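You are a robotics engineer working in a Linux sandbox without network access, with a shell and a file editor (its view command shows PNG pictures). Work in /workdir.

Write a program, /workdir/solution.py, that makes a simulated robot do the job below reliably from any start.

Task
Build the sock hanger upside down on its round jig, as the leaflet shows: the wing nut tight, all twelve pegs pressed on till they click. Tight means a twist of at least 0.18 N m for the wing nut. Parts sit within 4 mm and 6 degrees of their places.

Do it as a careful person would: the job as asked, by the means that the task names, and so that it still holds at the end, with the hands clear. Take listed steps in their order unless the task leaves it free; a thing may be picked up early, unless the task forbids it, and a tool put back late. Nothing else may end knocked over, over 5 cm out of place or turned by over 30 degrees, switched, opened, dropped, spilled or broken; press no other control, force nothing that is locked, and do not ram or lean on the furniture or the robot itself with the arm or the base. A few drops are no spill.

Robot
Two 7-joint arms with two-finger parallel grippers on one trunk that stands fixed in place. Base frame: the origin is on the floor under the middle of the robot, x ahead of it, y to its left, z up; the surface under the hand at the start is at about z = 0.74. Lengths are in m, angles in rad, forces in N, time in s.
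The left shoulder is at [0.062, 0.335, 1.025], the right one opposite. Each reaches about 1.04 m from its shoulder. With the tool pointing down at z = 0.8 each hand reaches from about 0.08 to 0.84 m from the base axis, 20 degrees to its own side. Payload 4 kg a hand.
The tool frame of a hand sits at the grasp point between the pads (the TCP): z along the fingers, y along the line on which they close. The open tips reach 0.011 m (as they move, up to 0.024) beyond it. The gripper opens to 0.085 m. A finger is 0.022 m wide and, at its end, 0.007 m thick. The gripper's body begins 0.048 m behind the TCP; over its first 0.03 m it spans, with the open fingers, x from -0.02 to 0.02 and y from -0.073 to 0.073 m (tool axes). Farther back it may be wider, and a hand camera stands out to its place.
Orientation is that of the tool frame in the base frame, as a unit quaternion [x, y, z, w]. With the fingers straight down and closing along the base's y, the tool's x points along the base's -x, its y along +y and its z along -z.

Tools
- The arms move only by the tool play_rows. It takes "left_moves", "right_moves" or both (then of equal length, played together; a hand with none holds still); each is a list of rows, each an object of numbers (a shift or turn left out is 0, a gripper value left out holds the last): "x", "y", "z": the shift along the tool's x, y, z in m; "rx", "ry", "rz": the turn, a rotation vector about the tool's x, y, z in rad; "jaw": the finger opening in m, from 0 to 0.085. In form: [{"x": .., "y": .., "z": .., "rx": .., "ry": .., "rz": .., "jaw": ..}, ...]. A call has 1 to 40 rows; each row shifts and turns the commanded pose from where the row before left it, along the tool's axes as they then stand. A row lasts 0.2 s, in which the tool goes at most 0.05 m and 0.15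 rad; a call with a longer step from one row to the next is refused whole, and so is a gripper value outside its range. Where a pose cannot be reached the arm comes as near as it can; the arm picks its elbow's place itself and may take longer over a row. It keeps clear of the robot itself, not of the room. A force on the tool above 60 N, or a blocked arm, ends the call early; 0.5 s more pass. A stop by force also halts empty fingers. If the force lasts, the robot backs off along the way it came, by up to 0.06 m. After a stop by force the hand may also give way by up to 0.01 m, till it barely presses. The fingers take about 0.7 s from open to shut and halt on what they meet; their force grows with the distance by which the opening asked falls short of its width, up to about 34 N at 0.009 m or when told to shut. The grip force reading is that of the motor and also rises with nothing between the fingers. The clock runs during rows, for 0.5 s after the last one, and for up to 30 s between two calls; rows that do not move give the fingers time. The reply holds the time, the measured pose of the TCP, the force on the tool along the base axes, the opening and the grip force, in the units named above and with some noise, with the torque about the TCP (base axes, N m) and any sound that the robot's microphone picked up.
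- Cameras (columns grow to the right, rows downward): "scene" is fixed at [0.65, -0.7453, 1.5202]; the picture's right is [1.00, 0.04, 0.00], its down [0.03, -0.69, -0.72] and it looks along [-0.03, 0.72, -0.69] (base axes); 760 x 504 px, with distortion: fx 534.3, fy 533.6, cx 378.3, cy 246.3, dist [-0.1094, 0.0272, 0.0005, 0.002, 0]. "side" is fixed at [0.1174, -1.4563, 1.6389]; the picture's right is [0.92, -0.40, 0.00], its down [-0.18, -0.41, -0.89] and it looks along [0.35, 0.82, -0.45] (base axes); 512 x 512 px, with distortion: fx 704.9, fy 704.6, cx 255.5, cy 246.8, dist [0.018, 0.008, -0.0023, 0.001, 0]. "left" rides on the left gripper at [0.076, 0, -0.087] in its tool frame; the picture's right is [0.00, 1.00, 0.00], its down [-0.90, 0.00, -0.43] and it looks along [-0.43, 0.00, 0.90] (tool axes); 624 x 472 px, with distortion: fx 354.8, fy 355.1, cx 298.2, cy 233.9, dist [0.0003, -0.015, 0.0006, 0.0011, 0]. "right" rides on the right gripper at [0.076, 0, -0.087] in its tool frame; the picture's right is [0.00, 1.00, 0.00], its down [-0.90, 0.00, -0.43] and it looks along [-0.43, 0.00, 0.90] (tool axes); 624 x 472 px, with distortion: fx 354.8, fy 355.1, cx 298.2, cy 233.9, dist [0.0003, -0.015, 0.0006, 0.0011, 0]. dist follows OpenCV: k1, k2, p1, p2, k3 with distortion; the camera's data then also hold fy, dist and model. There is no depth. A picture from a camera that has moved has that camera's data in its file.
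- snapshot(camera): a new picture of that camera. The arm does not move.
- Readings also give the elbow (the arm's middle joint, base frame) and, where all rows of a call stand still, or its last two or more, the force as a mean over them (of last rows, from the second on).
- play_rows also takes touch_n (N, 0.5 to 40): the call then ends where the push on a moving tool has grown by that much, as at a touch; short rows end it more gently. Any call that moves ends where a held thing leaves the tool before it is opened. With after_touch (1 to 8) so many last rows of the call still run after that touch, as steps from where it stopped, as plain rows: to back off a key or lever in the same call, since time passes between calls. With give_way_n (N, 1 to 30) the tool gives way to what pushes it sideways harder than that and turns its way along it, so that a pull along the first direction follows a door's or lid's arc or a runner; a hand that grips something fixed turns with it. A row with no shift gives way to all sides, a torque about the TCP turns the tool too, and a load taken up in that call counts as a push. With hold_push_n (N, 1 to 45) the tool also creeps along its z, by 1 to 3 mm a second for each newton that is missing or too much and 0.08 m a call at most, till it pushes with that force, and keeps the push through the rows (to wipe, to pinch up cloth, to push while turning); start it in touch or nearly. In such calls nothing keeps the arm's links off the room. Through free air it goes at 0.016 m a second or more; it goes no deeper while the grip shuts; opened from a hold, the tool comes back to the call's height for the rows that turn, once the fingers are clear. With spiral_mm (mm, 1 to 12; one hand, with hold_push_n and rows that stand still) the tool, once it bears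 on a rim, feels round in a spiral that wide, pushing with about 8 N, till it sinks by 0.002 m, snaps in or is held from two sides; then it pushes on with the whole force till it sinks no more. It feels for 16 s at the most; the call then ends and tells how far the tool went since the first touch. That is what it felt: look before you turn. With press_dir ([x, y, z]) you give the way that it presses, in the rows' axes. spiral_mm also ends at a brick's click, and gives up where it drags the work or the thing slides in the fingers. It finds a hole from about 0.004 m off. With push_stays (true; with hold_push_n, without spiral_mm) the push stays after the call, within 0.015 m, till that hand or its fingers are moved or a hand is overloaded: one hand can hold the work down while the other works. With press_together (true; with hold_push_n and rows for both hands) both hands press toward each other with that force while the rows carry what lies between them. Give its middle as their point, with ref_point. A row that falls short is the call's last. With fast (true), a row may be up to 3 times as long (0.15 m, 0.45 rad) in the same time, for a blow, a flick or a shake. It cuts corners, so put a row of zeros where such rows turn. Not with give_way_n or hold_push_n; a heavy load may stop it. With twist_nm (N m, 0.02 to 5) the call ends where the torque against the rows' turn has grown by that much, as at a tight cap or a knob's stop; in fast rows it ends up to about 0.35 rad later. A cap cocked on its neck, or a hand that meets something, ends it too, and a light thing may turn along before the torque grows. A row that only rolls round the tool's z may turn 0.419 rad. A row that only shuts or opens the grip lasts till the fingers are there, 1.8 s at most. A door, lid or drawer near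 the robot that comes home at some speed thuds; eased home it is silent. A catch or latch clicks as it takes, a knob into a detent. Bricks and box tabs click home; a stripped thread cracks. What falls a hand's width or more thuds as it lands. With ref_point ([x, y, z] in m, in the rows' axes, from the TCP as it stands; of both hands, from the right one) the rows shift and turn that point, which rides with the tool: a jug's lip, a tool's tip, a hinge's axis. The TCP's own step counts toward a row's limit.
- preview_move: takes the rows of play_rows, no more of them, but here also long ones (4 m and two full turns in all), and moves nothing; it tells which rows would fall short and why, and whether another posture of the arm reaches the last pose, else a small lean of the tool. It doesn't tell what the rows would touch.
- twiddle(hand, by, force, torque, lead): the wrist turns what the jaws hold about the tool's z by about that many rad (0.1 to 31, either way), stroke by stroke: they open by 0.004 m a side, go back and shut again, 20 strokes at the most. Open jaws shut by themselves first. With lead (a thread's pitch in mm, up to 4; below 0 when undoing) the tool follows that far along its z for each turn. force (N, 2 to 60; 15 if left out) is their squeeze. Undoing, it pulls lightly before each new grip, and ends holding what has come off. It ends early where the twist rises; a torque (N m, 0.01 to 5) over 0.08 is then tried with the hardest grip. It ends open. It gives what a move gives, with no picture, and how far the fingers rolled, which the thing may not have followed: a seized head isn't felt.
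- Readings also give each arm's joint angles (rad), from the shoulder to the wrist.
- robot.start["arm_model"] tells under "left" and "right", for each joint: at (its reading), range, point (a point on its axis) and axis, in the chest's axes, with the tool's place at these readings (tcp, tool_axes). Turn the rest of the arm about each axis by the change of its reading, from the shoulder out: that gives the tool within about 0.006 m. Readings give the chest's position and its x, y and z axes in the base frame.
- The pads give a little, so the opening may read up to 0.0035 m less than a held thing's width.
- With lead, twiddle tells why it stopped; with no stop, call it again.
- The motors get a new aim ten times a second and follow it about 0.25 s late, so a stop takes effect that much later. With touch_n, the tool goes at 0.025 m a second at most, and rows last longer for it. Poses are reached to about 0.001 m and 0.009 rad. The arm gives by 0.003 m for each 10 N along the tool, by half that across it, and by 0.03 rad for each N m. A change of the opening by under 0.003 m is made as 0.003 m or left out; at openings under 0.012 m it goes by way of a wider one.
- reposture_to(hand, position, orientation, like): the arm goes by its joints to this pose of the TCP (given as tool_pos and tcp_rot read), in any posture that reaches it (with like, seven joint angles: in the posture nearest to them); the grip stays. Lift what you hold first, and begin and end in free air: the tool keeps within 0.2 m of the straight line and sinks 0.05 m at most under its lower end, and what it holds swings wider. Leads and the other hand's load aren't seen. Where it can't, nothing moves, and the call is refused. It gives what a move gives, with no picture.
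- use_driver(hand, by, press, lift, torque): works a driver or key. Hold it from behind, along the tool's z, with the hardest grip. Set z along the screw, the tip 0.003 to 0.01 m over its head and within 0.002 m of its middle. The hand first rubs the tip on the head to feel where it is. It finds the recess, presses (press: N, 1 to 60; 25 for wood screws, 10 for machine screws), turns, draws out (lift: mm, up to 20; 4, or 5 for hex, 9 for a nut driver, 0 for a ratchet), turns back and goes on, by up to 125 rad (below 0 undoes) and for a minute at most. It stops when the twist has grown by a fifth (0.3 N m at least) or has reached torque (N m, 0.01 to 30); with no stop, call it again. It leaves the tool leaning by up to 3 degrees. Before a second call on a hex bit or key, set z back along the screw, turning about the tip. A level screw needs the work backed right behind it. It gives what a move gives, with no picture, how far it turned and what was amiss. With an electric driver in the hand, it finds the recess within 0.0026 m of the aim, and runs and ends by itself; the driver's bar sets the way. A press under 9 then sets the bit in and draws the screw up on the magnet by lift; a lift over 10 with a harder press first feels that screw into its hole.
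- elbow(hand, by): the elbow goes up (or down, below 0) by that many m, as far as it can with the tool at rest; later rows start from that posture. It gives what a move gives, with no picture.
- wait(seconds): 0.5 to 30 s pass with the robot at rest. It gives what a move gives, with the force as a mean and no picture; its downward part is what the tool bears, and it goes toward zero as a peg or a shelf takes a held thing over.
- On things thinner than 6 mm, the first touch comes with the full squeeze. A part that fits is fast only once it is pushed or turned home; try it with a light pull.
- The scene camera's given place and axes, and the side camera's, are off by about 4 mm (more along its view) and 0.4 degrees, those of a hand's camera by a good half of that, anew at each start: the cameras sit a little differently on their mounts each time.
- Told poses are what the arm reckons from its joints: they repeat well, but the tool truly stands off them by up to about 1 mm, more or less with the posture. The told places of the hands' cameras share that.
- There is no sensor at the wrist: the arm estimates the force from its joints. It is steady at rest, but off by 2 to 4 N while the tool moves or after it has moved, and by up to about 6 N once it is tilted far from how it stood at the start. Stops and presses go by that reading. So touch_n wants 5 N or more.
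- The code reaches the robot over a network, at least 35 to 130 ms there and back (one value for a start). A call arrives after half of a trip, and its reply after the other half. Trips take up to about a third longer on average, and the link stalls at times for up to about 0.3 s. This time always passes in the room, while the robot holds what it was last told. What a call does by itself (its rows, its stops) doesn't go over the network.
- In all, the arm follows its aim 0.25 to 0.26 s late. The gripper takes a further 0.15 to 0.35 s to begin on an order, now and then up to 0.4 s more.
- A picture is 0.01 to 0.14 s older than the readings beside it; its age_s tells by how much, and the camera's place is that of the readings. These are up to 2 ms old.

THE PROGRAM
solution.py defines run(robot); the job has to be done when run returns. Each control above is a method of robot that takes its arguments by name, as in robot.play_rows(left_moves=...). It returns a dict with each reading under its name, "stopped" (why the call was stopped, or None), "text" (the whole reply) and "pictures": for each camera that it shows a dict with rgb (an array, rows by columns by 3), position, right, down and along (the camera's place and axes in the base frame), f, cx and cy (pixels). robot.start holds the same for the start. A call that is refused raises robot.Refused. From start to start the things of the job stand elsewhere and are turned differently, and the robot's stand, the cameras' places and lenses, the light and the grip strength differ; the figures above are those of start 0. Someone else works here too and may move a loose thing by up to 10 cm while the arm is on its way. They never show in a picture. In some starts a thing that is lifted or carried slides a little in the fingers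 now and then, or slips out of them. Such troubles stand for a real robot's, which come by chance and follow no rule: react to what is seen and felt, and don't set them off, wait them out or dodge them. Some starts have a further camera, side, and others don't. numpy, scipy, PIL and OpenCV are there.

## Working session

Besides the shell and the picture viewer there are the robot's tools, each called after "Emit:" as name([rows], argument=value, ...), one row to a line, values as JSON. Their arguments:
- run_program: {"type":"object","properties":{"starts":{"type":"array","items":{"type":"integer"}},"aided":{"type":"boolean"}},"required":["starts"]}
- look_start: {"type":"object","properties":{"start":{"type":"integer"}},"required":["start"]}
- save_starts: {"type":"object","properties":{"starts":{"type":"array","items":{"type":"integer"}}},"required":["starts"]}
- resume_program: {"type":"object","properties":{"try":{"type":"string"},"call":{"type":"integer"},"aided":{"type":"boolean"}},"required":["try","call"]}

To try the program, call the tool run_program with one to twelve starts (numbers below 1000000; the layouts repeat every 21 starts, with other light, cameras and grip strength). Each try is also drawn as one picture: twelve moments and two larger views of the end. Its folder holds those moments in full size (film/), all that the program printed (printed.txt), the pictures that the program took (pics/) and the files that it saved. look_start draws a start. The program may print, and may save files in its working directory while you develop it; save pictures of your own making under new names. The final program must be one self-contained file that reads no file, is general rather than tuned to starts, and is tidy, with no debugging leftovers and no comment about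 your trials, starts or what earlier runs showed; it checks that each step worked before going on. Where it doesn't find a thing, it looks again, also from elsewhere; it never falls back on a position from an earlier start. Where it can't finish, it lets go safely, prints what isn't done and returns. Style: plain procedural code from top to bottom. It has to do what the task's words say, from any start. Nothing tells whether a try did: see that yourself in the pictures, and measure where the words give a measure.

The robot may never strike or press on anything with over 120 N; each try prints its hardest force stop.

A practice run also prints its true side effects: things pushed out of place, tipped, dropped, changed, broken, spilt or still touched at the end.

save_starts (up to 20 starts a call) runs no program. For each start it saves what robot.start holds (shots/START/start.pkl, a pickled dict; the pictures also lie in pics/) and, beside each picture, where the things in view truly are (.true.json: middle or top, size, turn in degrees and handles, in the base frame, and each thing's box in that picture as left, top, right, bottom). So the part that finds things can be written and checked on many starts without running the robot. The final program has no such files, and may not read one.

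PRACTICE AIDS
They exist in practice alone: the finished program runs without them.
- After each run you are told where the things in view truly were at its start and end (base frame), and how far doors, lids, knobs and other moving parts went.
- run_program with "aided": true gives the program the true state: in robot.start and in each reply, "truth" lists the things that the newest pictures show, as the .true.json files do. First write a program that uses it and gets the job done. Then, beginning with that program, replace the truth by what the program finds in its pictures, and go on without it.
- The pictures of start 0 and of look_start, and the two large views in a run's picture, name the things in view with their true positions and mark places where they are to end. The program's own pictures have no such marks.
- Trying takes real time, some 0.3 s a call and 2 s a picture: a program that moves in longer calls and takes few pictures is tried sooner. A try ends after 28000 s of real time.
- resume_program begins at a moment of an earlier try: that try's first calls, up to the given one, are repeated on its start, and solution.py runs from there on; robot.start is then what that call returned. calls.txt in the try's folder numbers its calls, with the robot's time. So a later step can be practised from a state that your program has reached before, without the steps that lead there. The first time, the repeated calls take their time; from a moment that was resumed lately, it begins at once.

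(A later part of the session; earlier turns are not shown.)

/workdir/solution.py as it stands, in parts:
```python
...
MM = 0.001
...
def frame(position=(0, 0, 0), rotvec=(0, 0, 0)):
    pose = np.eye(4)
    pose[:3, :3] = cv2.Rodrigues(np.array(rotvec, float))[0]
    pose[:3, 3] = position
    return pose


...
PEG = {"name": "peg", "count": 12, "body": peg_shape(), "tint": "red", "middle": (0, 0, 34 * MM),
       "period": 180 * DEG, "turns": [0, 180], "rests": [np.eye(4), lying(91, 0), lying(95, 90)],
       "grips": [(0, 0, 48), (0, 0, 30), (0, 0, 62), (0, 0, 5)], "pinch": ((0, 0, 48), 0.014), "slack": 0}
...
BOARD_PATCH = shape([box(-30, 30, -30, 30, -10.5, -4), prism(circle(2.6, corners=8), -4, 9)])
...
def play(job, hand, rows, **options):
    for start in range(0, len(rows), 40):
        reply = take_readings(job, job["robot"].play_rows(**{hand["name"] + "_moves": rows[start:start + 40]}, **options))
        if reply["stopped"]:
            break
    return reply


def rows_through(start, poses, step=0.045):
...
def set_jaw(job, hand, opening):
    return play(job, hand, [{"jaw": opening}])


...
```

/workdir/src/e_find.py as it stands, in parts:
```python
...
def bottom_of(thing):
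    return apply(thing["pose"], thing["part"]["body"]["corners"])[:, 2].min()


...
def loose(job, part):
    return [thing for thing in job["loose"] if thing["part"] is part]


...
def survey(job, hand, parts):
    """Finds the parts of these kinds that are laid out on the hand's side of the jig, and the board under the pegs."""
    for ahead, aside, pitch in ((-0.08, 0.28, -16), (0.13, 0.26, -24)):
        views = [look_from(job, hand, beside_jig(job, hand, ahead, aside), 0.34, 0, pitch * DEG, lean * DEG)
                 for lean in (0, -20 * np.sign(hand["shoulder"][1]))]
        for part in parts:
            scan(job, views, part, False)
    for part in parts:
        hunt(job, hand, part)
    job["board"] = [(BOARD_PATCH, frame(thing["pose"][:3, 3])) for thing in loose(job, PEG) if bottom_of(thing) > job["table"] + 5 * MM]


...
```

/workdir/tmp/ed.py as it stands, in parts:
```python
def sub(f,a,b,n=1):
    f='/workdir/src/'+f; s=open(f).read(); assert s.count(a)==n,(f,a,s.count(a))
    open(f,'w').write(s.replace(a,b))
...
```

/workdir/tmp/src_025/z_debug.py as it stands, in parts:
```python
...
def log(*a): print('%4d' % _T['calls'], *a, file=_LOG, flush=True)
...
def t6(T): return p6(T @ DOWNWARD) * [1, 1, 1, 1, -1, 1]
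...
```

```bash
cd /workdir; cat src/f_plan.py src/g_handle.py
```

```text
# ---------------------------------------------------------------- choosing grasps

STANDOFF = 0.05
STEEPEST_LEAN = 63 * DEG


def grasp_at(point, lowest, width, opening, yaw, pitch):
    """A way to hold a part: the pads meet it at this point and end at the height lowest (mm, in the part's frame)."""
    aside = 3.5 * np.clip(pitch / 15, -1, 1) * (point[2] - lowest < 8)
    depth = (point[2] - lowest - (8.5 - abs(aside)) * abs(np.sin(pitch * DEG))) / np.cos(pitch * DEG)
    contact = np.array([aside * MM, 0, tip_length(width) - depth * MM])
    return {"grasp": hand_pose(np.array(point) * MM, yaw * DEG, pitch * DEG) @ frame(-contact),
            "contact": contact, "width": width, "opening": opening, "give": 3.5 * MM}


def fitting_grasps(part):
    """The grasps by which a part can be put in its place, the best first."""
    if part is ARM:
        return [grasp_at((48, 0, 6), 2, 0.0128, opening, 0, pitch) for opening in (0.032, 0.022) for pitch in (-5, 5, 15, 20)]
    if part is COVER:
        return [grasp_at((0, 0, 5), 1.5, 0.053, 0.072, yaw, pitch) for pitch in (-10, -20, -28) for yaw in range(0, 360, 15)]
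    if part is NUT:
        return [grasp_at((0, 0, 10), 1.5, 0.0175, 0.036, yaw, 0) for yaw in (0, 180)]
    return [grasp_at((0, 0, 56), 43, 0.0114, 0.028, yaw, pitch) for pitch in (-15, -25, -32, -38) for yaw in (0, 180)]


def rough_grasps(thing):
    """Grasps from all sides on a thing as it lies, roomy and deep ones first. They only serve to move it."""
    pose, dots = thing["pose"], apply(thing["pose"], thing["part"]["body"]["dots"]) / MM
    yaws = yaw_of(pose) + np.arange(0, 360, 15) * DEG
    for (depth, room), grip in itertools.product(((6.3, 13), (6.3, 7), (1, 9)), thing["part"]["grips"]):
        point = apply(pose, np.array(grip) * MM) / MM
        lowest = max(bottom_of(thing) / MM + 1.5, point[2] - depth)
        seen = [turned((dots - point)[dots[:, 2] > lowest, :2], -yaw) for yaw in yaws]
        spans = [np.r_[0, flat[np.abs(flat[:, 0]) < 11, 1]] for flat in seen]
        widths = np.array([np.ptp(span) for span in spans])
        squeezed = minimum_filter1d(widths, 5, mode="wrap")
        for k, pitch in itertools.product(np.argsort(widths), (-15, -30, 0, -45, 15, -60)):
            if 3 < widths[k] < min(squeezed[k] + 5, 72):
                centre = point + level_way(yaws[k] + 90 * DEG) * (spans[k].min() + widths[k] / 2)
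                hold = grasp_at(centre, lowest, round(squeezed[k]) * MM, round(widths[k] + room) * MM, yaws[k] / DEG, pitch)
                yield dict(hold, grasp=inv(pose) @ hold["grasp"], give=6 * MM)


def fallen_grasps(thing):
    """Grasps across a part that lies on its side, with the hand at all sorts of leans."""
    (point, width), pose = thing["part"]["pinch"], thing["pose"]
    point = apply(pose, np.array(point) * MM) / MM
    lowest = max(bottom_of(thing) / MM + 1.5, point[2] - 7)
    for pitch, yaw in itertools.product((0,) if thing["part"] is ARM else (-45, -55, -35, -25, -10, 0, 15), (0, 180)):
        hold = grasp_at(point, lowest, width, width + 0.016, azimuth(pose[:3, 2]) / DEG + yaw, pitch)
        yield dict(hold, grasp=inv(pose) @ hold["grasp"], give=6 * MM)


def obstacles(job, thing=None):
    """All that is known to stand about, except this loose thing; what it lies on is set a little lower."""
    jig = jig_body(job, 4 * MM if thing and on_jig(job, thing) else 0)
    return [jig, (HUB["body"], job["hub"])] + built_bodies(job) + job["board"] + loose_bodies(job, thing)


def is_clear(job, body, poses, thing, margin):
    others = obstacles(job, thing)
    return all(gap_between(body, pose, other, place, max(margin, MM)) >= margin for pose in poses for other, place in others)


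def reaches(job, hand, tool, load, limit):
    """Whether the arm is long enough for this pose and the way up from it, and the wrist need not bend too far."""
    outward_lean = -tool[:3, 2] @ level_way(bearing(hand, tool))
    return (max(stretch(hand, tool), stretch(hand, raised(tool, carry_lift(job, tool, load)))) < limit
            and outward_lean < np.sin(27 * DEG) and -tool[2, 2] > np.cos(STEEPEST_LEAN))


def backed_off(job, tool, distance=STANDOFF):
    """The tool drawn back along its axis by this distance, and further where it reaches under the jig."""
    under = max(JIG_RADIUS + 0.02 - off_centre(job, tool[:3, 3]), 0) * (tool[2, 3] < job["hub"][2, 3])
    return tool @ frame((0, 0, -distance - under))


def way_in_is_clear(job, thing, tool, opening, margin):
    body, ready = hand_shape(opening), backed_off(job, tool)
    above = raised(ready, carry_lift(job, ready, None))
    room = np.where(body["corners"][:, 2] < -0.04, 0.01, -MM)
    return ((apply(tool, body["corners"])[:, 2] > job["table"] + room).all() and is_clear(job, body, [tool], thing, margin)
            and is_clear(job, body, blend(tool, ready, step=0.015) + blend(ready, above, step=0.02), thing, margin))


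def way_out(job, hand, thing, hold, limit, margin):
    """The poses by which the hand lifts a loose thing, or None if it cannot take it so."""
    body, tool, load = thing["part"]["body"], thing["pose"] @ hold["grasp"], dict(hold, part=thing["part"])
    if not (reaches(job, hand, tool, load, limit) and way_in_is_clear(job, thing, tool, hold["opening"], margin)):
        return None
    room = min(gap_between(body, thing["pose"], other, place, 4 * MM) for other, place in obstacles(job, thing)) - MM
    outward = unit((tool[:3, 3] - job["hub"][:3, 3]) * (1, 1, 0))
    for slide in (0, 0.02, 0.04, 0.07, 0.1):
        low = [raised(tool, 3 * MM), frame(slide * outward) @ raised(tool, 3 * MM)]
        high = raised(low[1], carry_lift(job, low[1], load))
        path = blend(*low, step=0.01) + blend(low[1], high, step=0.01)
        if (is_clear(job, body, [step @ inv(hold["grasp"]) for step in path[2:]], thing, min(room, 2 * MM) if slide else room)
                and is_clear(job, hand_shape(hold["width"]), path[::2], thing, min(margin, 2 * MM))):
            return low + [raised(low[1], 0.015)]
    return None


def like_poses(job, place):
    return [where(job, place) @ spin(turn * DEG) for turn in place["part"]["turns"]]


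def plan_fitting(job, hand, thing, place, margin):
    """A grasp by which a loose thing can go straight to this place."""
    part, goals = thing["part"], like_poses(job, place)
    limit = FULL_REACH if part is NUT else EASY_REACH
    for hold in fitting_grasps(part) if is_upright(thing["pose"]) else ():
        if (any(reaches(job, hand, goal @ hold["grasp"], dict(hold, part=part), limit) for goal in goals)
                and way_out(job, hand, thing, hold, EASY_REACH, margin)):
            return hold
    return None


def handy_place(job, hand):
    return beside_jig(job, hand, 0.04, abs(hand["shoulder"][1]))


def free_spots(job, hand, part, pose, room, turns):
    """Where a part, in this attitude but turned by one of the turns, would lie on the table with room round it."""
    points = [beside_jig(job, hand, x, y)
              for x in np.arange(-0.1, 0.15, 0.02) for y in np.arange(0.17, 0.53, 0.025) if np.hypot(x, y) > 0.21]
    thing = {"part": part, "pose": pose}
    centred = frame(-np.r_[middle_of(thing)[:2], bottom_of(thing)]) @ pose
    for point in sorted(points, key=lambda point: length(point - handy_place(job, hand))):
        for turn in turns:
            spot = {"part": part, "pose": frame(point) @ spin(turn * DEG) @ centred, "share": 1.0}
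            if is_clear(job, part["body"], [spot["pose"]], spot, room):
                yield spot


def righted(pose, slack=0.0):
    """The pose, tipped back the shortest way till it is upright but for slack."""
    tilt = np.arccos(np.clip(pose[2, 2], -1, 1))
    return frame(rotvec=unit(np.cross(pose[:3, 2], UP)) * max(tilt - slack, 0)) @ pose


def was_tried(job, tool):
    return any(length(tool[:3, 3] - other[:3, 3]) < 6 * MM and length(rotvec_of(inv(tool) @ other)) < 20 * DEG for other in job["tried"])


def usable(job, hand, thing, holds, margin):
    """The first few of the holds by which the hand can lift the thing and which have not failed on it before."""
    holds = (hold for hold in holds if not was_tried(job, thing["pose"] @ hold["grasp"]))
    return list(itertools.islice((hold for hold in holds if way_out(job, hand, thing, hold, EASY_REACH, margin)), 12))


def spot_for(job, hand, thing, holds, pose, suits):
    """One of the holds, and a spot that suits, on which the hand can set the thing down in the attitude of this pose."""
    job = dict(job, loose=without(job["loose"], thing))
    upward = [hold for hold in holds if -(pose @ hold["grasp"])[2, 2] > np.cos(STEEPEST_LEAN)]
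    for spot in free_spots(job, hand, thing["part"], pose, 0.015, (0, 30, -30, 60, -60, 90, -90, 135, -135, 180)) if upward else ():
        fitting = [hold for hold in upward if reaches(job, hand, spot["pose"] @ hold["grasp"], None, EASY_REACH)]
        for hold in fitting if fitting and suits(job, spot) else ():
            if way_out(job, hand, spot, hold, EASY_REACH, 0.01):
                return hold, spot
    return None


def plan_shift(job, hand, thing, place, margin):
    """A grasp and a spot by which an awkward thing can be set upright where it is easy to take.

    A fallen one that cannot be stood up from where it lies is first laid down where it can.
    """
    def easy_to_take(job, spot):
        return not is_upright(spot["pose"], 2 * DEG) or plan_fitting(job, hand, spot, place, 0.01)

    def stand_up(job, thing, margin=0.01):
        upright = righted(thing["pose"], thing["part"]["slack"] * DEG)
        holds = [hold for hold in fallen_grasps(thing) if -(upright @ hold["grasp"])[2, 2] > np.cos(STEEPEST_LEAN)]
        return spot_for(job, hand, thing, usable(job, hand, thing, holds, margin), upright, easy_to_take)

    if is_upright(thing["pose"]):
        holds = usable(job, hand, thing, itertools.chain(fitting_grasps(thing["part"]), rough_grasps(thing)), margin)
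        return spot_for(job, hand, thing, holds, righted(thing["pose"]), easy_to_take)
    return stand_up(job, thing, margin) or spot_for(
        job, hand, thing, usable(job, hand, thing, itertools.chain(fallen_grasps(thing), rough_grasps(thing)), margin),
        thing["pose"], stand_up)


def plan_drag(job, hand, thing):
    """A pose in which the shut fingertips press on a low thing, and the shift that draws it into the open."""
    def room_after(pull, heights):
        return min(gap_between(body, raised(frame(pull) @ pose, height), other, place, 0.06)
                   for height in heights for other, place in obstacles(job, thing)[int(on_jig(job, thing)):])

    body, pose, middle = thing["part"]["body"], thing["pose"], middle_of(thing)
    if middle[2] > bottom_of(thing) + 0.02:
        return None
    above = middle + 0.014 * level_way(azimuth(middle - job["hub"][:3, 3])) * (thing["part"] is COVER) + 0.1 * UP
    point = above - UP * min(first_hit(body, apply(inv(pose), above), apply(inv(pose), [above - UP]))[0], 0.1)
    least = min(room_after(0 * UP, [0]) - MM, 2 * MM)
    pulls = [reach * level_way(way * DEG) for reach in (0.06, 0.03) for way in range(0, 360, 20)]
    pulls = [pull for pull in pulls if all(room_after(pull * k, [0]) > least for k in (0.25, 0.5, 0.75, 1)) and (
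        off_centre(job, middle + pull) < JIG_RADIUS - 0.03 if on_jig(job, thing)
        else off_centre(job, middle + pull) > min(off_centre(job, middle) + 0.015, 0.25) and (middle + pull)[0] > 0.53)]
    pulls.sort(key=lambda pull: 0.5 * length(middle + pull - handy_place(job, hand)) * (not on_jig(job, thing)) - room_after(pull, [0, 0.075]))
    for lean, way, yaw in itertools.product((10, 20, 28, 36, 45, 53, 60), range(0, 360, 20), range(0, 360, 30)) if pulls else ():
        tool = join(np.r_[0, 0, 0, lean * DEG * level_way(way * DEG)[:2], yaw * DEG])
        tips = apply(tool, [(x, y, tip_length(0)) for x in (-0.011, 0.011) for y in (-0.007, 0.007)])
        tool[:3, 3] = point - tips[tips[:, 2] < tips[:, 2].min() + MM].mean(0)
        if (reaches(job, hand, tool, None, EASY_REACH) and not was_tried(job, tool)
                and way_in_is_clear(job, thing, raised(tool, 3 * MM), 0.0, 3 * MM)):
            for pull in pulls[:8]:
                path = [frame(pull * k) @ raised(tool, 3 * MM) for k in (1, 0.7, 0.35)]
                if (reaches(job, hand, path[0], None, EASY_REACH) and is_clear(job, hand_shape(0.0), path, thing, 3 * MM)
                        and way_in_is_clear(job, thing, path[0], 0.0, 3 * MM)):
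                    return tool, pull
    return None


# ---------------------------------------------------------------- taking and carrying parts

FIRMLY_HELD = (0.8, 0.4, 0.4, 0.5, 0.4, 0.5)
SLID = (4, 0.3, 4, 0.4, 8, 0.6)
SLIDING_WAY = np.array([(0.0, 1.0)])  # a part that slides between the pads moves up or down in the picture
TOUCH = 14


def let_go(job, hand):
    set_jaw(job, hand, hand["load"]["opening"])
    hand["load"] = None
    move(job, hand, within_reach(hand, backed_off(job, hand["pose"], 0.03)))


def still_holds(job, hand):
    """Whether the load is still between the fingers; if not, the hand opens and counts as empty."""
    load = hand["load"]
    if load and (abs(hand["opening"] - load["width"]) > load["give"] or hand["opening"] < 1.5 * MM):
        note_loss(job, hand["pose"][:3, 3])
        let_go(job, hand)
    return bool(hand["load"])


def pick_up(job, hand, thing, hold, margin):
    """Looks at the thing from close by, goes down round it, grips and lifts it. False if the hand ends empty."""
    travel(job, hand, backed_off(job, thing["pose"] @ hold["grasp"]), hold["opening"])
    path = look_again(job, hand, thing) and way_out(job, hand, thing, hold, FULL_REACH, margin - MM)
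    tool = thing["pose"] @ hold["grasp"]
    if path:
        job["loose"] = without(job["loose"], thing)
        hand["load"] = dict(hold, part=thing["part"])
        move(job, hand, tool @ frame((0, 0, -0.035)))
        move(job, hand, tool @ frame((0, 0, -0.004)), touch_n=TOUCH)
        if length(hand["pose"][:3, 3] - tool[:3, 3]) > 7 * MM:
            note_loss(job, middle_of(thing))
            let_go(job, hand)
    if hand["load"]:
        move(job, hand, tool)
        hand["load"]["grasp"] = hold["grasp"] @ frame((inv(tool) @ hand["pose"])[:3, 3] * (1, 0, 1))
        set_jaw(job, hand, 0.0)
    if still_holds(job, hand):
        move(job, hand, *path, step=0.025)
    if not still_holds(job, hand):
        job["tried"].append(tool)
    return bool(hand["load"])


def spare_height(job, pose, load):
    """How far the hand and its load could come down from this pose and still pass over what stands near."""
    points = apply(pose, np.r_[hand_shape(load["width"])["dots"], apply(inv(load["grasp"]), load["part"]["body"]["dots"])])
    spare = points[:, 2].min() - job["table"] - 0.02
    for body, place in obstacles(job):
        corners = apply(place, body["corners"])
        middle = (corners.min(0) + corners.max(0))[:2] / 2
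        near = length(points[:, :2] - middle) < length(corners[:, :2] - middle).max() + 0.025
        spare = min(spare, points[near, 2].min(initial=np.inf) - corners[:, 2].max())
    return spare - 0.015


def carry(job, hand, goal):
    """Takes the load to above the goal, no higher than it has to go, so that it cannot fall far. False if it is lost."""
    poses = way_across(job, hand, goal)
    level = max(goal[2, 3], *(pose[2, 3] - spare_height(job, pose, hand["load"]) for pose in poses))
    move(job, hand, *(raised(pose, min(level - pose[2, 3], 0)) for pose in poses))
    return still_holds(job, hand)


def carry_to_jig(job, hand, goal):
    """Turns the load beside the jig and takes it over the rim from there, well away from the table's edge."""
    here, gate = hand["pose"][:3, 3], beside_jig(job, hand, 0.04, 0.26)
    gate = np.array([max(here[0], gate[0]), max(here[1], gate[1], key=abs), job["table"]])
    return ((off_centre(job, here) < JIG_RADIUS or carry(job, hand, frame(gate - goal[:3, 3]) @ goal))
            and carry(job, hand, goal))


def put_down(job, hand, spot):
    """Lowers the load onto a spot till it touches the table, and lets go. Unless it is upright, it is looked for afresh."""
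    tool = spot["pose"] @ hand["load"]["grasp"]
    if carry(job, hand, tool):
        move(job, hand, raised(tool, 0.015))
    if still_holds(job, hand):
        move(job, hand, raised(tool, -1.5 * MM), touch_n=TOUCH)
    if still_holds(job, hand):
        let_go(job, hand)
        job["loose"].append(spot)
        if not is_upright(spot["pose"], 2 * DEG):
            note_loss(job, middle_of(spot), spot)


def give_back(job, hand):
    """Puts a load that cannot be fitted as it is held back on the table, so that it can be taken afresh."""
    load = hand["load"]
    spots = list(free_spots(job, hand, load["part"], righted(hand["pose"] @ inv(load["grasp"])), 0.02, range(0, 360, 45)))
    put_down(job, hand, next((spot for spot in spots if way_out(job, hand, spot, load, EASY_REACH, 0.01)), spots[0]))


def drag(job, hand, thing, tool, pull):
    """Presses the shut fingertips on a thing and draws it along."""
    expected = middle_of(thing)
    travel(job, hand, backed_off(job, tool), 0.0)
    if look_again(job, hand, thing) and length(middle_of(thing) - expected) < 5 * MM:
        move(job, hand, raised(tool, 5 * MM), touch_n=TOUCH)
        move(job, hand, raised(tool, -5 * MM), step=0.002, touch_n=6)
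        pressing = raised(hand["pose"], -1.5 * MM)
        move(job, hand, pressing, frame(pull) @ pressing, step=0.008)
        move(job, hand, backed_off(job, hand["pose"]))
        note_loss(job, expected + pull, thing)
    job["tried"].append(tool)


def work_on(job, hand, things, places):
    """Picks one of the things up for one of the places, which it gives; failing that, makes one easier to take.

    Gives None if the hand ends empty, and False if there is nothing that it can do.
    """
    for margin in (3 * MM, MM):
        for thing, place in itertools.product(things, places):
            if hold := plan_fitting(job, hand, thing, place, margin):
                return place if pick_up(job, hand, thing, hold, margin) else None
        for thing in things:
            if plan := plan_shift(job, hand, thing, places[0], margin):
                return put_down(job, hand, plan[1]) if pick_up(job, hand, thing, plan[0], margin) else None
    for thing in things:
        if plan := plan_drag(job, hand, thing):
            return drag(job, hand, thing, *plan)
    return False


def fetch(job, hand, places):
    """Picks up a part for one of the places and gives that place; None if this hand cannot get one."""
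    part, dead_ends = places[0]["part"], 0
    for _ in range(12):
        if job["lost at"] is not None:
            hunt(job, hand, part)
        things = sorted(loose(job, part), key=lambda thing: off_centre(job, middle_of(thing)))
        outcome = work_on(job, hand, [thing for thing in things if on_jig(job, thing)], places)
        if outcome is False:
            outcome = work_on(job, hand, [thing for thing in things if not on_jig(job, thing)], places)
        if outcome:
            return outcome
        if outcome is False and dead_ends:
            break
        if outcome is False:
            dead_ends += 1
            note_loss(job, middle_of(things[0]) if things else job["hub"][:3, 3], things[0] if things else None)
    return None


def sight(job, hand):
    """Measures, in one picture, how the load lies in the fingers and where the hanger stands."""
    view, load = look(job, hand), hand["load"]
    expected, pivot = view["tool"] @ inv(load["grasp"]), view["tool"] @ frame(load["contact"])
    held, share = locate([view], load["part"], expected, FIRMLY_HELD, pivot=pivot, widths=(6, 3, 2, 2), ways=SLIDING_WAY)
    if share < (0.5 if load["part"] is PEG else 0.7):
        seeds = [pivot @ frame(rotvec=(0, turn * DEG, 0)) @ inv(pivot) @ expected for turn in (0, -12, 12)]
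        slid, slid_share = max((locate([view], load["part"], seed, SLID, pivot=pivot, widths=widths, ways=SLIDING_WAY)
                                for seed in seeds for widths in ((10, 6, 3, 2, 2), (30, 16, 8, 4, 2, 2))), key=best_fit)
        if slid_share > max(0.7, share + 0.2):
            held, share = slid, slid_share
    if share > 0.25:
        load["grasp"] = inv(held) @ view["tool"]
    follow_hub(job, view, [(load["part"]["body"], held)])
    return share > 0.25


def off_place(job, hand, place):
    """How the load stands off its place: sideways, in height and in angle."""
    relative = inv(where(job, place)) @ hand["pose"] @ inv(hand["load"]["grasp"])
    return length(relative[:2, 3]), relative[2, 3], length(rotvec_of(relative))


def line_up(job, hand, place, height):
    """Brings the load to this height straight over its place. False if that fails; the load may then be lost."""
    def goal():
        return raised(where(job, place), height) @ hand["load"]["grasp"]

    if not carry_to_jig(job, hand, raised(goal(), 0.02)):
        return False
    for attempt in range(7):
        if not (still_holds(job, hand) and sight(job, hand) and reaches(job, hand, goal(), None, FULL_REACH + 2 * MM)):
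            return False
        aside, above, angle = off_place(job, hand, place)
        if aside < (0.3 + 0.2 * attempt) * MM and abs(above - height) < 2 * MM and angle < 1.5 * DEG:
            return True
        move(job, hand, raised(goal(), hand["pose"][2, 3] - goal()[2, 3]), goal(), step=0.015)
    return False
```

```bash
cd /workdir; cat src/h_job.py src/z_debug.py tmp/drop.py build.py
```

```text
# ---------------------------------------------------------------- the steps of the leaflet

NUT_SEAT = ARM_HEIGHT + COVER_HEIGHT
THREAD = 7.5 * MM
WING_CLEARANCE = 0.056
TWIST = 0.35
ON_BOLT = (1.5, 1.5, 1.5, 0.3, 0.3, 10)
ON_RIM = 8 * MM


def is_in_place(job, hand, place):
    """Whether the part that the hand has just let go is seen in its place; in doubt, it looks from elsewhere too."""
    part = place["part"]
    for swing in (None, -60, 60):
        view = look(job, hand) if swing is None else look_from(job, hand, where(job, place)[:3, 3], 0.2, swing * DEG)
        follow_hub(job, view, [(part["body"], where(job, place))])
        pose, share = locate([view], part, where(job, place), (1, 1, 1, 1, 1, 3), screening(built_bodies(job)))
        off = inv(where(job, place)) @ pose
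        if share > 0.35 and length(off[:3, 3]) < 3.5 * MM and length(rotvec_of(off)[:2]) < 4 * DEG:
            return True
    note_loss(job, where(job, place)[:3, 3])
    return False


def lower_into(job, hand, place):
    """Lowers the load over a pin or the bolt till it rests in its place, and lets go there."""
    top = ARM_HEIGHT if place["part"] is ARM else BOLT_TOP
    for _ in range(3):
        if not line_up(job, hand, place, top - place["seat"][2, 3] + 4 * MM):
            return False
        move(job, hand, raised(where(job, place), -MM) @ hand["load"]["grasp"], touch_n=TOUCH)
        if not still_holds(job, hand):
            return False
        sight(job, hand)
        aside, above, angle = off_place(job, hand, place)
        if aside < 2.5 * MM and above < 4 * MM and angle < 6 * DEG:
            let_go(job, hand)
            return True
    return False


def lay_in(job, hand, place):
    return lower_into(job, hand, place) and is_in_place(job, hand, place)


def tighten(job, hand, idle):
    """Turns on in small steps till the twist, read at rest, stays well above the one asked for."""
    twists = [idle]
    while min(twists[-2:]) < idle + TWIST and len(twists) < 12:
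        twists.append(play(job, hand, [{"rz": 0.1}] + [{"x": 0.0}] * 4)[hand["name"] + "_moment"][2])
    return min(twists[-2:]) >= idle + TWIST


def screw_on(job, hand, place):
    """Sets the nut on the bolt and turns it, half a turn at a time, till it is tight.

    Each stroke turns about a point halfway back to where the hub stood, so that the hub does not wander in the jig.
    """
    home, grip_height = job["hub"][:3, 3], hand["load"]["grasp"][2, 3]
    start_yaw = bearing(hand, hand_pose(home, 0)) + 1.5 * np.pi
    place["seat"] = frame((NUT_SEAT + THREAD) * UP)
    place["seat"] = place["seat"] @ spin(start_yaw - split(where(job, place) @ hand["load"]["grasp"])[5])
    if not lower_into(job, hand, place):
        return False
    nut, idle_twists, tight = where(job, place), [], False
    for _ in range(30):
        set_jaw(job, hand, WING_CLEARANCE)
        view = look(job, hand)
        nut, share = max((locate([view], NUT, nut @ spin(turn * DEG), ON_BOLT) for turn in (0, -25, 25)), key=best_fit)
        height = nut[2, 3] - home[2] - NUT_SEAT
        if not tight and (share < 0.3 or length(nut[:2, 3] - home[:2]) > 7 * MM):
            note_loss(job, home)
            return False
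        follow_hub(job, view, [(NUT["body"], nut)])
        if tight and height > 3 * MM:
            raise Stuck("the wing nut jams above the cover")
        if tight:
            place["seat"] = frame(NUT_SEAT * UP) @ spin(yaw_of(nut) - yaw_of(job["hub"]))
            return True
        yaw = nearest_turn(yaw_of(nut), start_yaw, np.pi)
        roll(job, hand, wound_yaw(hand) - yaw)
        move(job, hand, hand_pose(np.r_[(nut[:2, 3] + home[:2]) / 2, nut[2, 3] + grip_height], yaw))
        set_jaw(job, hand, 0.0)
        push = {"hold_push_n": 5} if height > THREAD - 1.5 * MM else {}
        reply = roll(job, hand, yaw - start_yaw + np.pi, twist_nm=0.35, **push)
        if reply["stopped"]:
            tight = tighten(job, hand, np.median(idle_twists or [0.1]))
        else:
            idle_twists.append(reply[hand["name"] + "_moment"][2])
        nut = frame(nut[:3, 3], (0, 0, wound_yaw(hand)))
    raise Stuck("the wing nut does not run down its thread")


def nudge(job, hand, pose):
    """Closes the fingers on the end of an arm so as to bring it to this pose, and opens them again."""
    holds = [grasp_at((98, 0, 6), 3, 0.0128, 0.05, yaw, pitch) for pitch in (-5, -15, -25, -35) for yaw in (0, 180)]
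    for tool in [pose @ hold["grasp"] for hold in holds if reaches(job, hand, pose @ hold["grasp"], None, EASY_REACH)][:1]:
        travel(job, hand, raised(tool, 0.025), 0.05)
        if not move(job, hand, tool, touch_n=TOUCH)["stopped"]:
            set_jaw(job, hand, 0.011)
            set_jaw(job, hand, 0.05)


def straighten_arms(job, hand):
    """Tightening turns the hub a little under the arms; nudges them back in line, first one way and then the other.

    The whole hanger gives way within its play in the jig, so each nudge goes as much further as the last fell short.
    """
    def look_round():
        for swing in (-60, 60):
            follow_hub(job, look_from(job, hand, job["hub"][:3, 3], 0.24, swing * DEG))

    look_round()
    for sense in (1, -1):
        aims = {}
        for _ in range(6):
            askew = [(k, arm) for k, arm in enumerate(built(job, ARM)) if sense * yaw_of(arm["play"]) > 1.5 * DEG]
            if not askew:
                break
            for k, arm in askew:
                aims[k] = aims.get(k, where(job, arm)) @ spin(-yaw_of(arm["play"]))
                nudge(job, hand, aims[k])
            look_round()


def clicked(job):
    return "snap" in job["heard"] or "click" in job["heard"]


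def press(job, hand, place, firmly):
    """Presses the held peg down in steps till it clicks, then eases off. Unless firmly, it is gentle on the peg's rim."""
    aim, idle = hand["pose"], hand["force"][2]
    for depth in [off_place(job, hand, place)[1]] + [0.005] * 14:
        goal = raised(aim, -depth)
        stopped = play(job, hand, rows_through(aim, [goal], 0.004) + [{"x": 0.0}] * 2)["stopped"]
        aim = hand["pose"] if stopped else goal
        aside, above, _ = off_place(job, hand, place)
        limit = 14 if above > ON_RIM and not firmly else 52
        if stopped or clicked(job) or hand["force"][2] - idle > limit or (aside > 4.5 * MM and above > 6 * MM) or above < -4 * MM:
            break
    play(job, hand, rows_through(aim, [hand["pose"]], 0.01) + [{"x": 0.0}] * 2)
    return above


def press_on(job, hand, place):
    """Presses the held peg on its stud till it clicks, and lets go. Where it bears on its rim, it feels round for the stud."""
    stud = STUD_TOP - ARM_HEIGHT
    job["heard"] = ""
    for _ in range(2):
        if not line_up(job, hand, place, stud + 4 * MM):
            return False
        for count, (x, y) in enumerate([(0, 0), (1.2, 0), (-1.2, 0), (0, 1.2), (0, -1.2), (2.4, 0), (-2.4, 0), (0, 0)]):
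            if count:
                goal = where(job, place) @ frame((x * MM, y * MM, stud + 2 * MM)) @ hand["load"]["grasp"]
                move(job, hand, raised(hand["pose"], goal[2, 3] - hand["pose"][2, 3]), goal)
            above = press(job, hand, place, count == 7)
            if clicked(job):
                let_go(job, hand)
                return is_in_place(job, hand, place)
            if not still_holds(job, hand):
                return False
            if above < ON_RIM:
                break
    return False


def fill(job, places, put_in):
    """Fetches a part for each of the places, the farthest first, and puts it in."""
    part, changes = places[0]["part"], 0
    for _ in range(len(places) + 8):
        hand = job["hand"]
        places.sort(key=lambda place: -length(apply(where(job, place), part["middle"]) - hand["shoulder"]))
        place = fetch(job, hand, places)
        if not place:
            if changes == 2:
                raise Stuck(f"no further {part['name']} was found where it can be picked up")
            change_hands(job)
            changes += 1
            continue
        easiest = min(like_poses(job, place), key=lambda pose: stretch(hand, pose @ hand["load"]["grasp"]))
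        place["seat"] = inv(where(job, place["on"])) @ easiest
        if put_in(job, hand, place):
            job["built"].append(place)
            places = without(places, place)
        elif hand["load"]:
            give_back(job, hand)
        if not places:
            return
    raise Stuck(f"the next {part['name']} does not go into its place")


def work_with(job, name):
    if job["hand"] is not job[name]:
        change_hands(job)
    return job["hand"]


def build(job):
    for name, parts in (("right", [PEG, COVER, NUT]), ("left", [ARM])):
        find_hub(job, work_with(job, name))
        survey(job, job["hand"], parts)
    fill(job, [new_place(ARM, spin(k * 60 * DEG) @ frame((PIN_RADIUS, 0, 0))) for k in range(6)], lay_in)
    work_with(job, "right")
    fill(job, [new_place(COVER, frame(ARM_HEIGHT * UP))], lay_in)
    work_with(job, "right")
    fill(job, [new_place(NUT, frame((NUT_SEAT + THREAD) * UP))], screw_on)
    straighten_arms(job, work_with(job, "right"))
    job["ceiling"] = job["hub"][2, 3] + ARM_HEIGHT + PEG_HEIGHT + 0.008
    for stud in STUDS:
        work_with(job, "right")
        fill(job, [new_place(PEG, frame((stud, 0, ARM_HEIGHT)), arm) for arm in built(job, ARM)], press_on)


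def new_job(robot):
    job = {"robot": robot, "table": 0.74, "ceiling": 0.9, "loose": [], "built": [], "board": [], "heard": "",
           "lost at": None, "tried": []}
    for name in ("left", "right"):
        model = robot.start["arm_model"][name]
        job[name] = {"name": name, "load": None, "mount error": np.eye(4),
                     "shoulder": np.array(robot.start["chest position"]) + np.array(model["point"][0]) * (1, 1, 0),
                     "roll sense": -np.sign(np.dot(model["axis"][6], model["tool_axes"][2]))}
    job["hand"] = job["left"]
    take_readings(job, robot.start)
    return job


def run(robot):
    job = new_job(robot)
    try:
        build(job)
    except (Stuck, robot.Refused) as trouble:
        undone = [f"{part['count'] - len(built(job, part))} x {part['name']}"
                  for part in (ARM, COVER, NUT, PEG) if len(built(job, part)) < part["count"]]
        print(f"Stopped, because {trouble}. Not fitted: {', '.join(undone)}.")
        if still_holds(job, job["hand"]):
            give_back(job, job["hand"])
    park(job, job["hand"])


# ================================================================ debug only
import pickle, sys, io, time as _time, traceback, base64
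np.set_printoptions(precision=1, suppress=True, linewidth=200)
_LIMIT = 2700; _T0 = _time.time(); _LOG = open('log.txt', 'w'); _T = {'views': [], 'fits': [], 'calls': 0, 'depth': 0}
def log(*a): print('%4d' % _T['calls'], *a, file=_LOG, flush=True)
def p6(T): return np.r_[T[:3, 3] / MM, Rotation.from_matrix(T[:3, :3]).as_euler('ZYX') / DEG]
def t6(T): return p6(T @ DOWNWARD) * [1, 1, 1, 1, -1, 1]
_CONST = {k: v for k, v in list(globals().items()) if isinstance(v, dict) and k.isupper() and not k.startswith('_')}
_CONST.update({k + '.body': v['body'] for k, v in list(_CONST.items()) if 'body' in v})
class _P(pickle.Pickler):
    def persistent_id(self, o):
        if isinstance(o, _Proxy): return 'robot'
        if isinstance(o, dict):
            for k, v in _CONST.items():
                if v is o: return k
def _load(f, robot=None):
    class U(pickle.Unpickler):
        def persistent_load(self, k): return robot if k == 'robot' else _CONST[k]
    return U(f).load()
class _Proxy:
    def __init__(s, r): s._r = r; s.start = r.start; s.Refused = r.Refused
    def __getattr__(s, n):
        f = getattr(s._r, n)
        def g(**k):
            assert _time.time() - _T0 < _LIMIT, 'dev limit'
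            _T['calls'] += 1; r = f(**k); _T['last'] = r
            if n not in ('snapshot', 'preview_move'):
                hs = [h for h in ('left', 'right') if h + '_moves' in k or k.get('hand') == h] or ['right']; h = hs[0]
                known = ('time', 'chest', 'left_', 'right_', 'stopped')
                extra = [l for l in r['text'].split('\n') if not l.startswith(known) and 'joints allow' not in l]
                T = frame(r[h + '_tool_pos'], Rotation.from_quat(r[h + '_tcp_rot']).as_rotvec())
                log('   ', n[:4], h[0], len(k.get(h + '_moves', [])), t6(T), 'F', r[h + '_force'], 'Mz', r[h + '_moment'][2], 'w %.1f' % (r[h + '_opening'] / MM), 'j7', r[h + '_joint angles'][6],
                    't', r['time'], 'W%d' % (_time.time() - _T0), {a: b for a, b in k.items() if 'moves' not in a} or '', r['stopped'] or '', extra or '')
            return r
        return g
_make_view = make_view
def make_view(picture, hand):
    v = _make_view(picture, hand); v['id'] = len(_T['views'])
    _T['views'].append((dict(picture), hand['mount error'], hand['opening'], _T['calls'])); return v
_locate = locate
def locate(views, part, pose, spread, others=(), pivot=None, **k):
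    out, share = _locate(views, part, pose, spread, others, pivot, **k)
    if not _T['depth']:
        _T['fits'].append(dict(views=[v['id'] for v in views], part=part, pose=pose, spread=spread, others=others, pivot=pivot, k=k, out=out, share=share))
        ref = pivot if pivot is not None else frame(pose[:3, 3])
        log('  fit#%d v%d' % (len(_T['fits']) - 1, views[0]['id']), part['name'], 'held' if pivot is not None else '', p6(out), 'd', p6(inv(ref) @ out @ inv(pose) @ ref), 'share %.2f' % share)
    return out, share
def _wrap(name, quiet=False, after=None):
    if name not in globals(): return
    f = globals()[name]
    def g(*a, **k):
        if not quiet: log('>', name, *[x.get('name') or x.get('part', {}).get('name', '') for x in a if isinstance(x, dict) and 'robot' not in x])
        _T['depth'] += quiet
        try: r = f(*a, **k)
        finally: _T['depth'] -= quiet
        if after: after(r, *a)
        return r
    globals()[name] = g
def _save(job, tag):
    _P(open('job_%04d_%s.pkl' % (_T['calls'], tag), 'wb')).dump(job)
def _loose(job): return [(t['part']['name'][0] + ('' if is_upright(t['pose']) else '/%d' % (np.arccos(t['pose'][2, 2]) / DEG)), *np.round(np.r_[middle_of(t)[:2] / MM, bottom_of(t) / MM, p6(t['pose'])[3]]).astype(int).tolist(), round(float(t['share']), 2)) for t in job['loose']]
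_wrap('search', True); _wrap('scan', True, lambda r, job, views, part, th: log('  scan v%d' % views[0]['id'], part['name'], th, 'missing', missing(job, part), 'W%d' % (_time.time() - _T0)))
_wrap('find_hub', True, lambda r, job, hand: (log('hub', p6(job['hub']), 'mount', p6(hand['mount error'])), _save(job, 'hub')))
_wrap('hunt', False, lambda r, job, hand, part: (log('loose', [t for t in _loose(job) if t[0][0] == part['name'][0]]), _save(job, 'hunt')))
_wrap('survey', False, lambda r, job, *a: (log('loose', [t for t in _loose(job) if t[0][0] in [p['name'][0] for p in a[1]]]), _save(job, 'survey')))
_wrap('fetch', False, lambda r, job, *a: _save(job, 'fetch'))
_wrap('note_loss', False, lambda r, job, *a: print('loss', _T['calls'], end='; '))
_wrap('follow_hub', True, lambda r, job, view, *a: log('  hub v%d' % view['id'], p6(job['hub'])[[0, 1, 3]], np.array([yaw_of(t['play']) / DEG for t in built(job, ARM)]), 's', ''.join('%d' % min(9, s * 10) for s in r)))
_wrap('press', True, lambda r, job, hand, place, f: log('  pressed', np.array(off_place(job, hand, place)) / (MM, MM, DEG), '%.1f' % (r / MM), job['heard']))
_wrap('line_up', False, lambda r, job, hand, place, h: log('  lined', r, np.array(off_place(job, hand, place)) / (MM, MM, DEG) if hand['load'] else ''))
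_wrap('is_in_place', False, lambda r, *a: log('  in place', r))
for _n in ('pick_up', 'put_down', 'give_back', 'let_go', 'drag', 'press_on', 'change_hands'): _wrap(_n)
for _n in ('fill', 'straighten_arms'): _wrap(_n, False, lambda r, job, *a, n=_n: _save(job, n))
_run = run
def _finish():
    _P(open('trace.pkl', 'wb')).dump({'views': _T['views'], 'fits': _T['fits']})
def _resume(robot, blob, calls):
    job = _load(io.BytesIO(base64.b64decode(blob)), robot); _T['calls'] = calls
    if 'left_tool_pos' in robot.start: take_readings(job, robot.start)
    return job
def run(robot):
    try: (_body if '_body' in globals() else _run)(_Proxy(robot))
    except Exception: log(traceback.format_exc()); print(traceback.format_exc().splitlines()[-1][:100])
    finally: _finish()

_RATES = {'arm': 0.15, 'cover': 0.3, 'wing nut': 0.5, 'peg': 0.25}; _MOST = {'arm': 1, 'cover': 1, 'wing nut': 1, 'peg': 3}
_travel = travel; _D = {}
def travel(job, hand, goal, jaw=None):
    global move
    load = hand['load']
    if 'rng' not in _D: _D['rng'] = np.random.default_rng(int(job['robot'].start['pictures']['scene']['rgb'].sum()))
    if load and not load.get('seen'):
        load['seen'] = True; key = load['part']['name']
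        far = length(goal[:2, 3] - job['hub'][:2, 3]) < 0.16
        if far and _D['rng'].random() < _RATES[key] and _D.get(key, 0) < _MOST[key]:
            _D[key] = _D.get(key, 0) + 1; keep = move
            def move(job, hand, *poses, **k):
                rows = rows_through(hand['pose'], poses); n = int(_D['rng'].uniform(0, 1) * max(len(rows) - 4, 1))
                rows[n]['jaw'] = load['opening']; play(job, hand, rows[:n + 4]); log('DROP', key, t6(hand['pose'])); print('DROP', key, _T['calls'], end='; ')
                return set_jaw(job, hand, 0.0)
            try: return _travel(job, hand, goal, jaw)
            finally: move = keep
    return _travel(job, hand, goal, jaw)
"""build.py [final] | [job.pkl body.py]"""
import sys,glob,base64,re
src=''.join(open(f).read() for f in sorted(glob.glob('/workdir/src/[a-y]_*.py')))
a=sys.argv[1:]
if a!=['final']:
    src+=open('/workdir/src/z_debug.py').read()
    if a and a[0].endswith('.py'): src+=open(a[0]).read()
    elif a:
        f=glob.glob(a[0])[0]; n=int(re.search(r'job_(\d+)',f).group(1)); print('resume at call',n)
        body=''.join('    '+l for l in open(a[1]))
        src+=f"\ndef _body(robot):\n    job=_resume(robot,{base64.b64encode(open(f,'rb').read())!r},{n}); left,right=job['left'],job['right']\n{body}\n"
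open('/workdir/solution.py','w').write(src)
compile(src,'solution.py','exec')
```

```bash
cd /workdir; cat tmp/ed.py; cat sm.py; cat tmp/t28.py | head -70; ls runs | tail -30
```

```text
def sub(f,a,b,n=1):
    f='/workdir/src/'+f; s=open(f).read(); assert s.count(a)==n,(f,a,s.count(a))
    open(f,'w').write(s.replace(a,b))
def repl(f,start,end,new):
    f='/workdir/src/'+f; s=open(f).read(); i=s.index(start); j=s.index(end,i+1) if end else len(s)
    open(f,'w').write(s[:i]+new+s[j:])
# sm.py RUN: one-paragraph summary per start
import sys,glob,re,numpy as np
for f in sorted(sum((glob.glob(f'/workdir/runs/{a}*/log.txt') for a in sys.argv[1:]),[])):
    L=open(f).read().split('\n'); ev=[]; npress=0; snaps=0; ok=0; skew=''; last=''; W=''; pre=''
    for i,l in enumerate(L):
        c=l[:4].strip()
        if re.search(r'> (pick_up|put_down|line_up|press_on|drag|let_go)',l): last=l.split('> ')[1].replace(' right','').replace(' left','')
        if '> note_loss' in l: ev.append(f'LOSS@{c}({last})')
        if ' DROP ' in l: ev.append(f'DROP@{c}:'+l.split()[2])
        if '> give_back' in l: ev.append(f'back@{c}')
        if '> put_down' in l: ev.append(f'put@{c}:{l.split()[-1]}')
        if '> drag' in l: ev.append(f'drag@{c}')
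        if 'lined False' in l: ev.append(f'unlined@{c}')
        if 'in place False' in l: ev.append(f'NOTIN@{c}')
        if 'in place True' in l: ok+=1
        if ' scan ' in l and 'True' in l and not (ev and ev[-1].startswith('hunt')): ev.append(f'hunt@{c}')
        if 'pressed' in l:
            npress+=1; snaps+='snap' in l
            if 'snap' not in l: ev.append(f'nosnap@{c}:'+l.split(']')[1].strip())
        if 'heard' in l and 'snap' not in l and 'play' in l: ev.append(f'heard@{c}:'+l.split('heard')[1][:16].strip(":' ]"))
        if 'above 60' in l or 'blocked' in l: ev.append(f'STOP@{c}')
        if 'Traceback' in l: ev.append('CRASH '+L[-3][:100]+L[-2][:100])
        if ' hub v' in l: skew=l.split('] [')[1].split(']')[0]
        if '> straighten' in l: pre=skew
        if '> fill' in l and pre and '>' not in pre: pre+=' > '+skew
        m=re.search(r' W(\d+)',l); W=m.group(1) if m else W
    print(f.split('/')[-2],f'W{W} ok{ok} snaps{snaps}/{npress} skew',re.sub(' +',' ',pre),'|',' '.join(ev[:40]))
# planning Monte Carlo with perfect execution
exec(open('/workdir/off.py').read())
part={'p':PEG,'n':NUT,'a':ARM,'c':COVER}[sys.argv[1]]; N=int(sys.argv[2]); rng=np.random.default_rng(int(sys.argv[3]))
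f={'p':'024_start8/job_0433','n':'023_start10/job_0193_fill','c':'023_start10/job_0175','a':'023_start10/job_0061'}[sys.argv[1]]
f=sorted(glob.glob(f'/workdir/runs/{f}*') or glob.glob('/workdir/runs/024_start8/job_04[23]*fetch*'))[-1]
base=unp(f); base['tried']=[]; hand=base['left' if part is ARM else 'right']; side=np.sign(hand['shoulder'][1])
base['board']=[(BOARD_PATCH,frame(p[:3,3])) for _,p in base['board']]
if part is not PEG or len(sys.argv)>4: base['loose']=[t for t in base['loose'] if t['part'] is not part or part is ARM]
place={'p':lambda:new_place(PEG,frame((STUDS[1],0,ARM_HEIGHT)),built(base,ARM)[0]),'n':lambda:new_place(NUT,frame((0,0,.0277))),'c':lambda:new_place(COVER,frame((0,0,.011))),'a':lambda:new_place(ARM,spin(240*DEG)@frame((PIN_RADIUS,0,0)))}[sys.argv[1]]()
res=[]
for k in range(N):
    while 1:
        job=dict(base,tried=[]); jig=rng.random()<0.35
        xy=np.array([rng.uniform(.53,.88),side*rng.uniform(-.05 if jig else .1,.15 if jig else .4)])
        rest=part['rests'][rng.integers(part is PEG,len(part['rests']))]
        t={'part':part,'pose':spin(rng.uniform(0,6.3))@rest,'share':1}
        floor=job['table']+JIG_HEIGHT*jig
        if not jig and any(abs(xy-p[:2,3]).max()<.03 for _,p in job['board']): floor+=BOARD_HEIGHT
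        t['pose']=frame(np.r_[xy-middle_of(t)[:2],floor-bottom_of(t)])@t['pose']; r=off_centre(job,middle_of(t))
        if (r<.14 if jig else .125<r<(.25 if k%2 else .4)) and is_clear(job,part['body'],[t['pose']],t,0): break
    job['loose']=job['loose']+[t]; first='%s r%.0f %s'%(p6(t['pose'])[[0,1,2,3,5]].round(),r*1e3,'jig' if jig else ''); steps=[]; t0=time.time()
    for _ in range(6):
        done=None
        for m in (3*MM,MM):
            if plan_fitting(job,hand,t,place,m): done='fit'; break
            if p:=plan_shift(job,hand,t,place,m):
                done='S' if is_upright(t['pose']) else 'U' if p[1]['pose'][2,2]>.7 else 'L'; done+='!'*(m<2*MM)
                t['pose']=p[1]['pose']
                if done[0]=='U': t['pose']=frame(t['pose'][:3,3]*(1,1,0)+job['table']*UP)@righted(frame(-t['pose'][:3,3])@t['pose'])
                break
        if not done and (p:=plan_drag(job,hand,t)): done='D'; t['pose']=frame(p[1])@t['pose']
        steps.append(done or 'NONE')
        if done in ('fit',None): break
    res.append(" ".join(steps)); print(k,first,res[-1],"%.0fs"%(time.time()-t0),flush=True)
    if steps[-1]!='fit' or time.time()-t0>40: print(first,res[-1],'%.0fs'%(time.time()-t0),flush=True)
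print(sorted({(res.count(a),a) for a in res},reverse=True))
021_start19
021_start4
022_start19
023_start10
023_start2
023_start3
023_start4
023_start5
023_start6
024_start0
024_start1
024_start10
024_start11
024_start12
024_start7
024_start8
024_start9
025_start1
025_start10
025_start15
025_start18
025_start21
025_start28
025_start30
025_start32
025_start33
025_start34
025_start35
025_start8
026_start1
```

```bash
cd /workdir; cat > tmp/e1.py <<'E'
exec(open('/workdir/tmp/ed.py').read())
sub('e_find.py','''    """Finds the parts of these kinds that are laid out on the hand's side of the jig, and the board under the pegs."""
''','''    """Finds the parts of these kinds that are laid out on the hand's side of the jig."""
''')
sub('e_find.py','''    job["board"] = [(BOARD_PATCH, frame(thing["pose"][:3, 3])) for thing in loose(job, PEG) if bottom_of(thing) > job["table"] + 5 * MM]
''','')
sub('h_job.py','''        survey(job, job["hand"], parts)
''','''        survey(job, job["hand"], parts)
    job["board"] = [(BOARD_PATCH, frame(peg["pose"][:3, 3])) for peg in loose(job, PEG) if bottom_of(peg) > job["table"] + 5 * MM]
''')
sub('z_debug.py','_LIMIT = 2700','_LIMIT = 6000')
E
python tmp/e1.py
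cat > tmp/drop.py <<'E'

_RATES = {'arm': 0.15, 'cover': 0.3, 'wing nut': 0.5, 'peg': 0.25}; _MOST = {'arm': 1, 'cover': 1, 'wing nut': 1, 'peg': 3}
_carry = carry; _D = {}
def carry(job, hand, goal):
    global move
    load = hand['load']
    if 'rng' not in _D: _D['rng'] = np.random.default_rng(int(job['robot'].start['pictures']['scene']['rgb'].sum()))
    key = load['part']['name']
    if _D['rng'].random() < _RATES[key] / 2 and _D.get(key, 0) < _MOST[key]:
        _D[key] = _D.get(key, 0) + 1; keep = move
        def move(job, hand, *poses, **k):
            global move
            move = keep
            rows = rows_through(hand['pose'], poses); n = int(_D['rng'].uniform(0, 1) * max(len(rows) - 4, 1))
            rows[n]['jaw'] = load['opening']; play(job, hand, rows[:n + 4]); log('DROP', key, t6(hand['pose'])); print('DROP', key, _T['calls'], end='; ')
            return set_jaw(job, hand, 0.0)
        try: return _carry(job, hand, goal)
        finally: move = keep
    return _carry(job, hand, goal)
E
python build.py && python -m pyflakes solution.py 2>&1 | head; cat off.py; ls runs/025_start1/*.pkl | tail -8
```

```text
python3.13: No module named pyflakes
import sys,glob,pickle,time,json
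import numpy as np
np.set_printoptions(precision=2,suppress=True,linewidth=170)
for f in sorted(glob.glob('/workdir/src/[a-y]_*.py')): exec(compile(open(f).read(),f,'exec'))
from tools_view import shots,sheet,load
def overlay(view,items,s=2,pad=20,size=None,whole=False):
    L=[visible_edges(view,p,pose,[(view['fingers'],view['tool'],False)]*(p is not PADS)+list(o))['where'] for p,pose,o in items]
    raw=view['raw']; P=np.concatenate(L+[np.zeros((0,2))])
    if whole or not len(P): x0,y0,x1,y1=0,0,raw.shape[1],raw.shape[0]
    else: x0,y0=np.maximum(P.min(0)-pad,0).astype(int); x1,y1=np.minimum(P.max(0)+pad,raw.shape[1::-1]).astype(int)
    if size: s=size/max(x1-x0,y1-y0)
    im=cv2.resize(raw[y0:y1,x0:x1],None,fx=s,fy=s,interpolation=cv2.INTER_CUBIC)
    for pts,col in zip(L,[(0,255,0),(255,0,255),(0,255,255),(255,255,0)]*20):
        for p in pts: cv2.circle(im,tuple(np.round(((p-[x0,y0]+0.5)*s-0.5)*16).astype(int)),13,col,-1,cv2.LINE_AA,4)
    return im
def mkv(c,err=np.eye(4)):
    v=make_view(c,{'mount error':err,'opening':c['w']}); v['raw']=c['rgb']; return v
def p6(T): return np.r_[T[:3,3]/MM,Rotation.from_matrix(T[:3,:3]).as_euler('ZYX')/DEG]
_CONST={k:v for k,v in list(globals().items()) if isinstance(v,dict) and k.isupper()}
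_CONST.update({k+'.body':v['body'] for k,v in list(_CONST.items()) if 'body' in v})
def unp(f):
    class U(pickle.Unpickler):
        def persistent_load(self,k): return None if k=='robot' else _CONST.get(k)
    return U(open(f,'rb')).load()
def trace(run): return unp(glob.glob(f'/workdir/runs/{run}*/trace.pkl')[0])
def tview(T,i):
    c,err,w,_=T['views'][i]; v=make_view(c,{'mount error':err,'opening':w}); v['raw']=c['rgb']; return v
runs/025_start1/job_0583_fetch.pkl
runs/025_start1/job_0606_fetch.pkl
runs/025_start1/job_0628_fetch.pkl
runs/025_start1/job_0653_fetch.pkl
runs/025_start1/job_0676_fetch.pkl
runs/025_start1/job_0766_fetch.pkl
runs/025_start1/job_0766_hunt.pkl
runs/025_start1/trace.pkl
```

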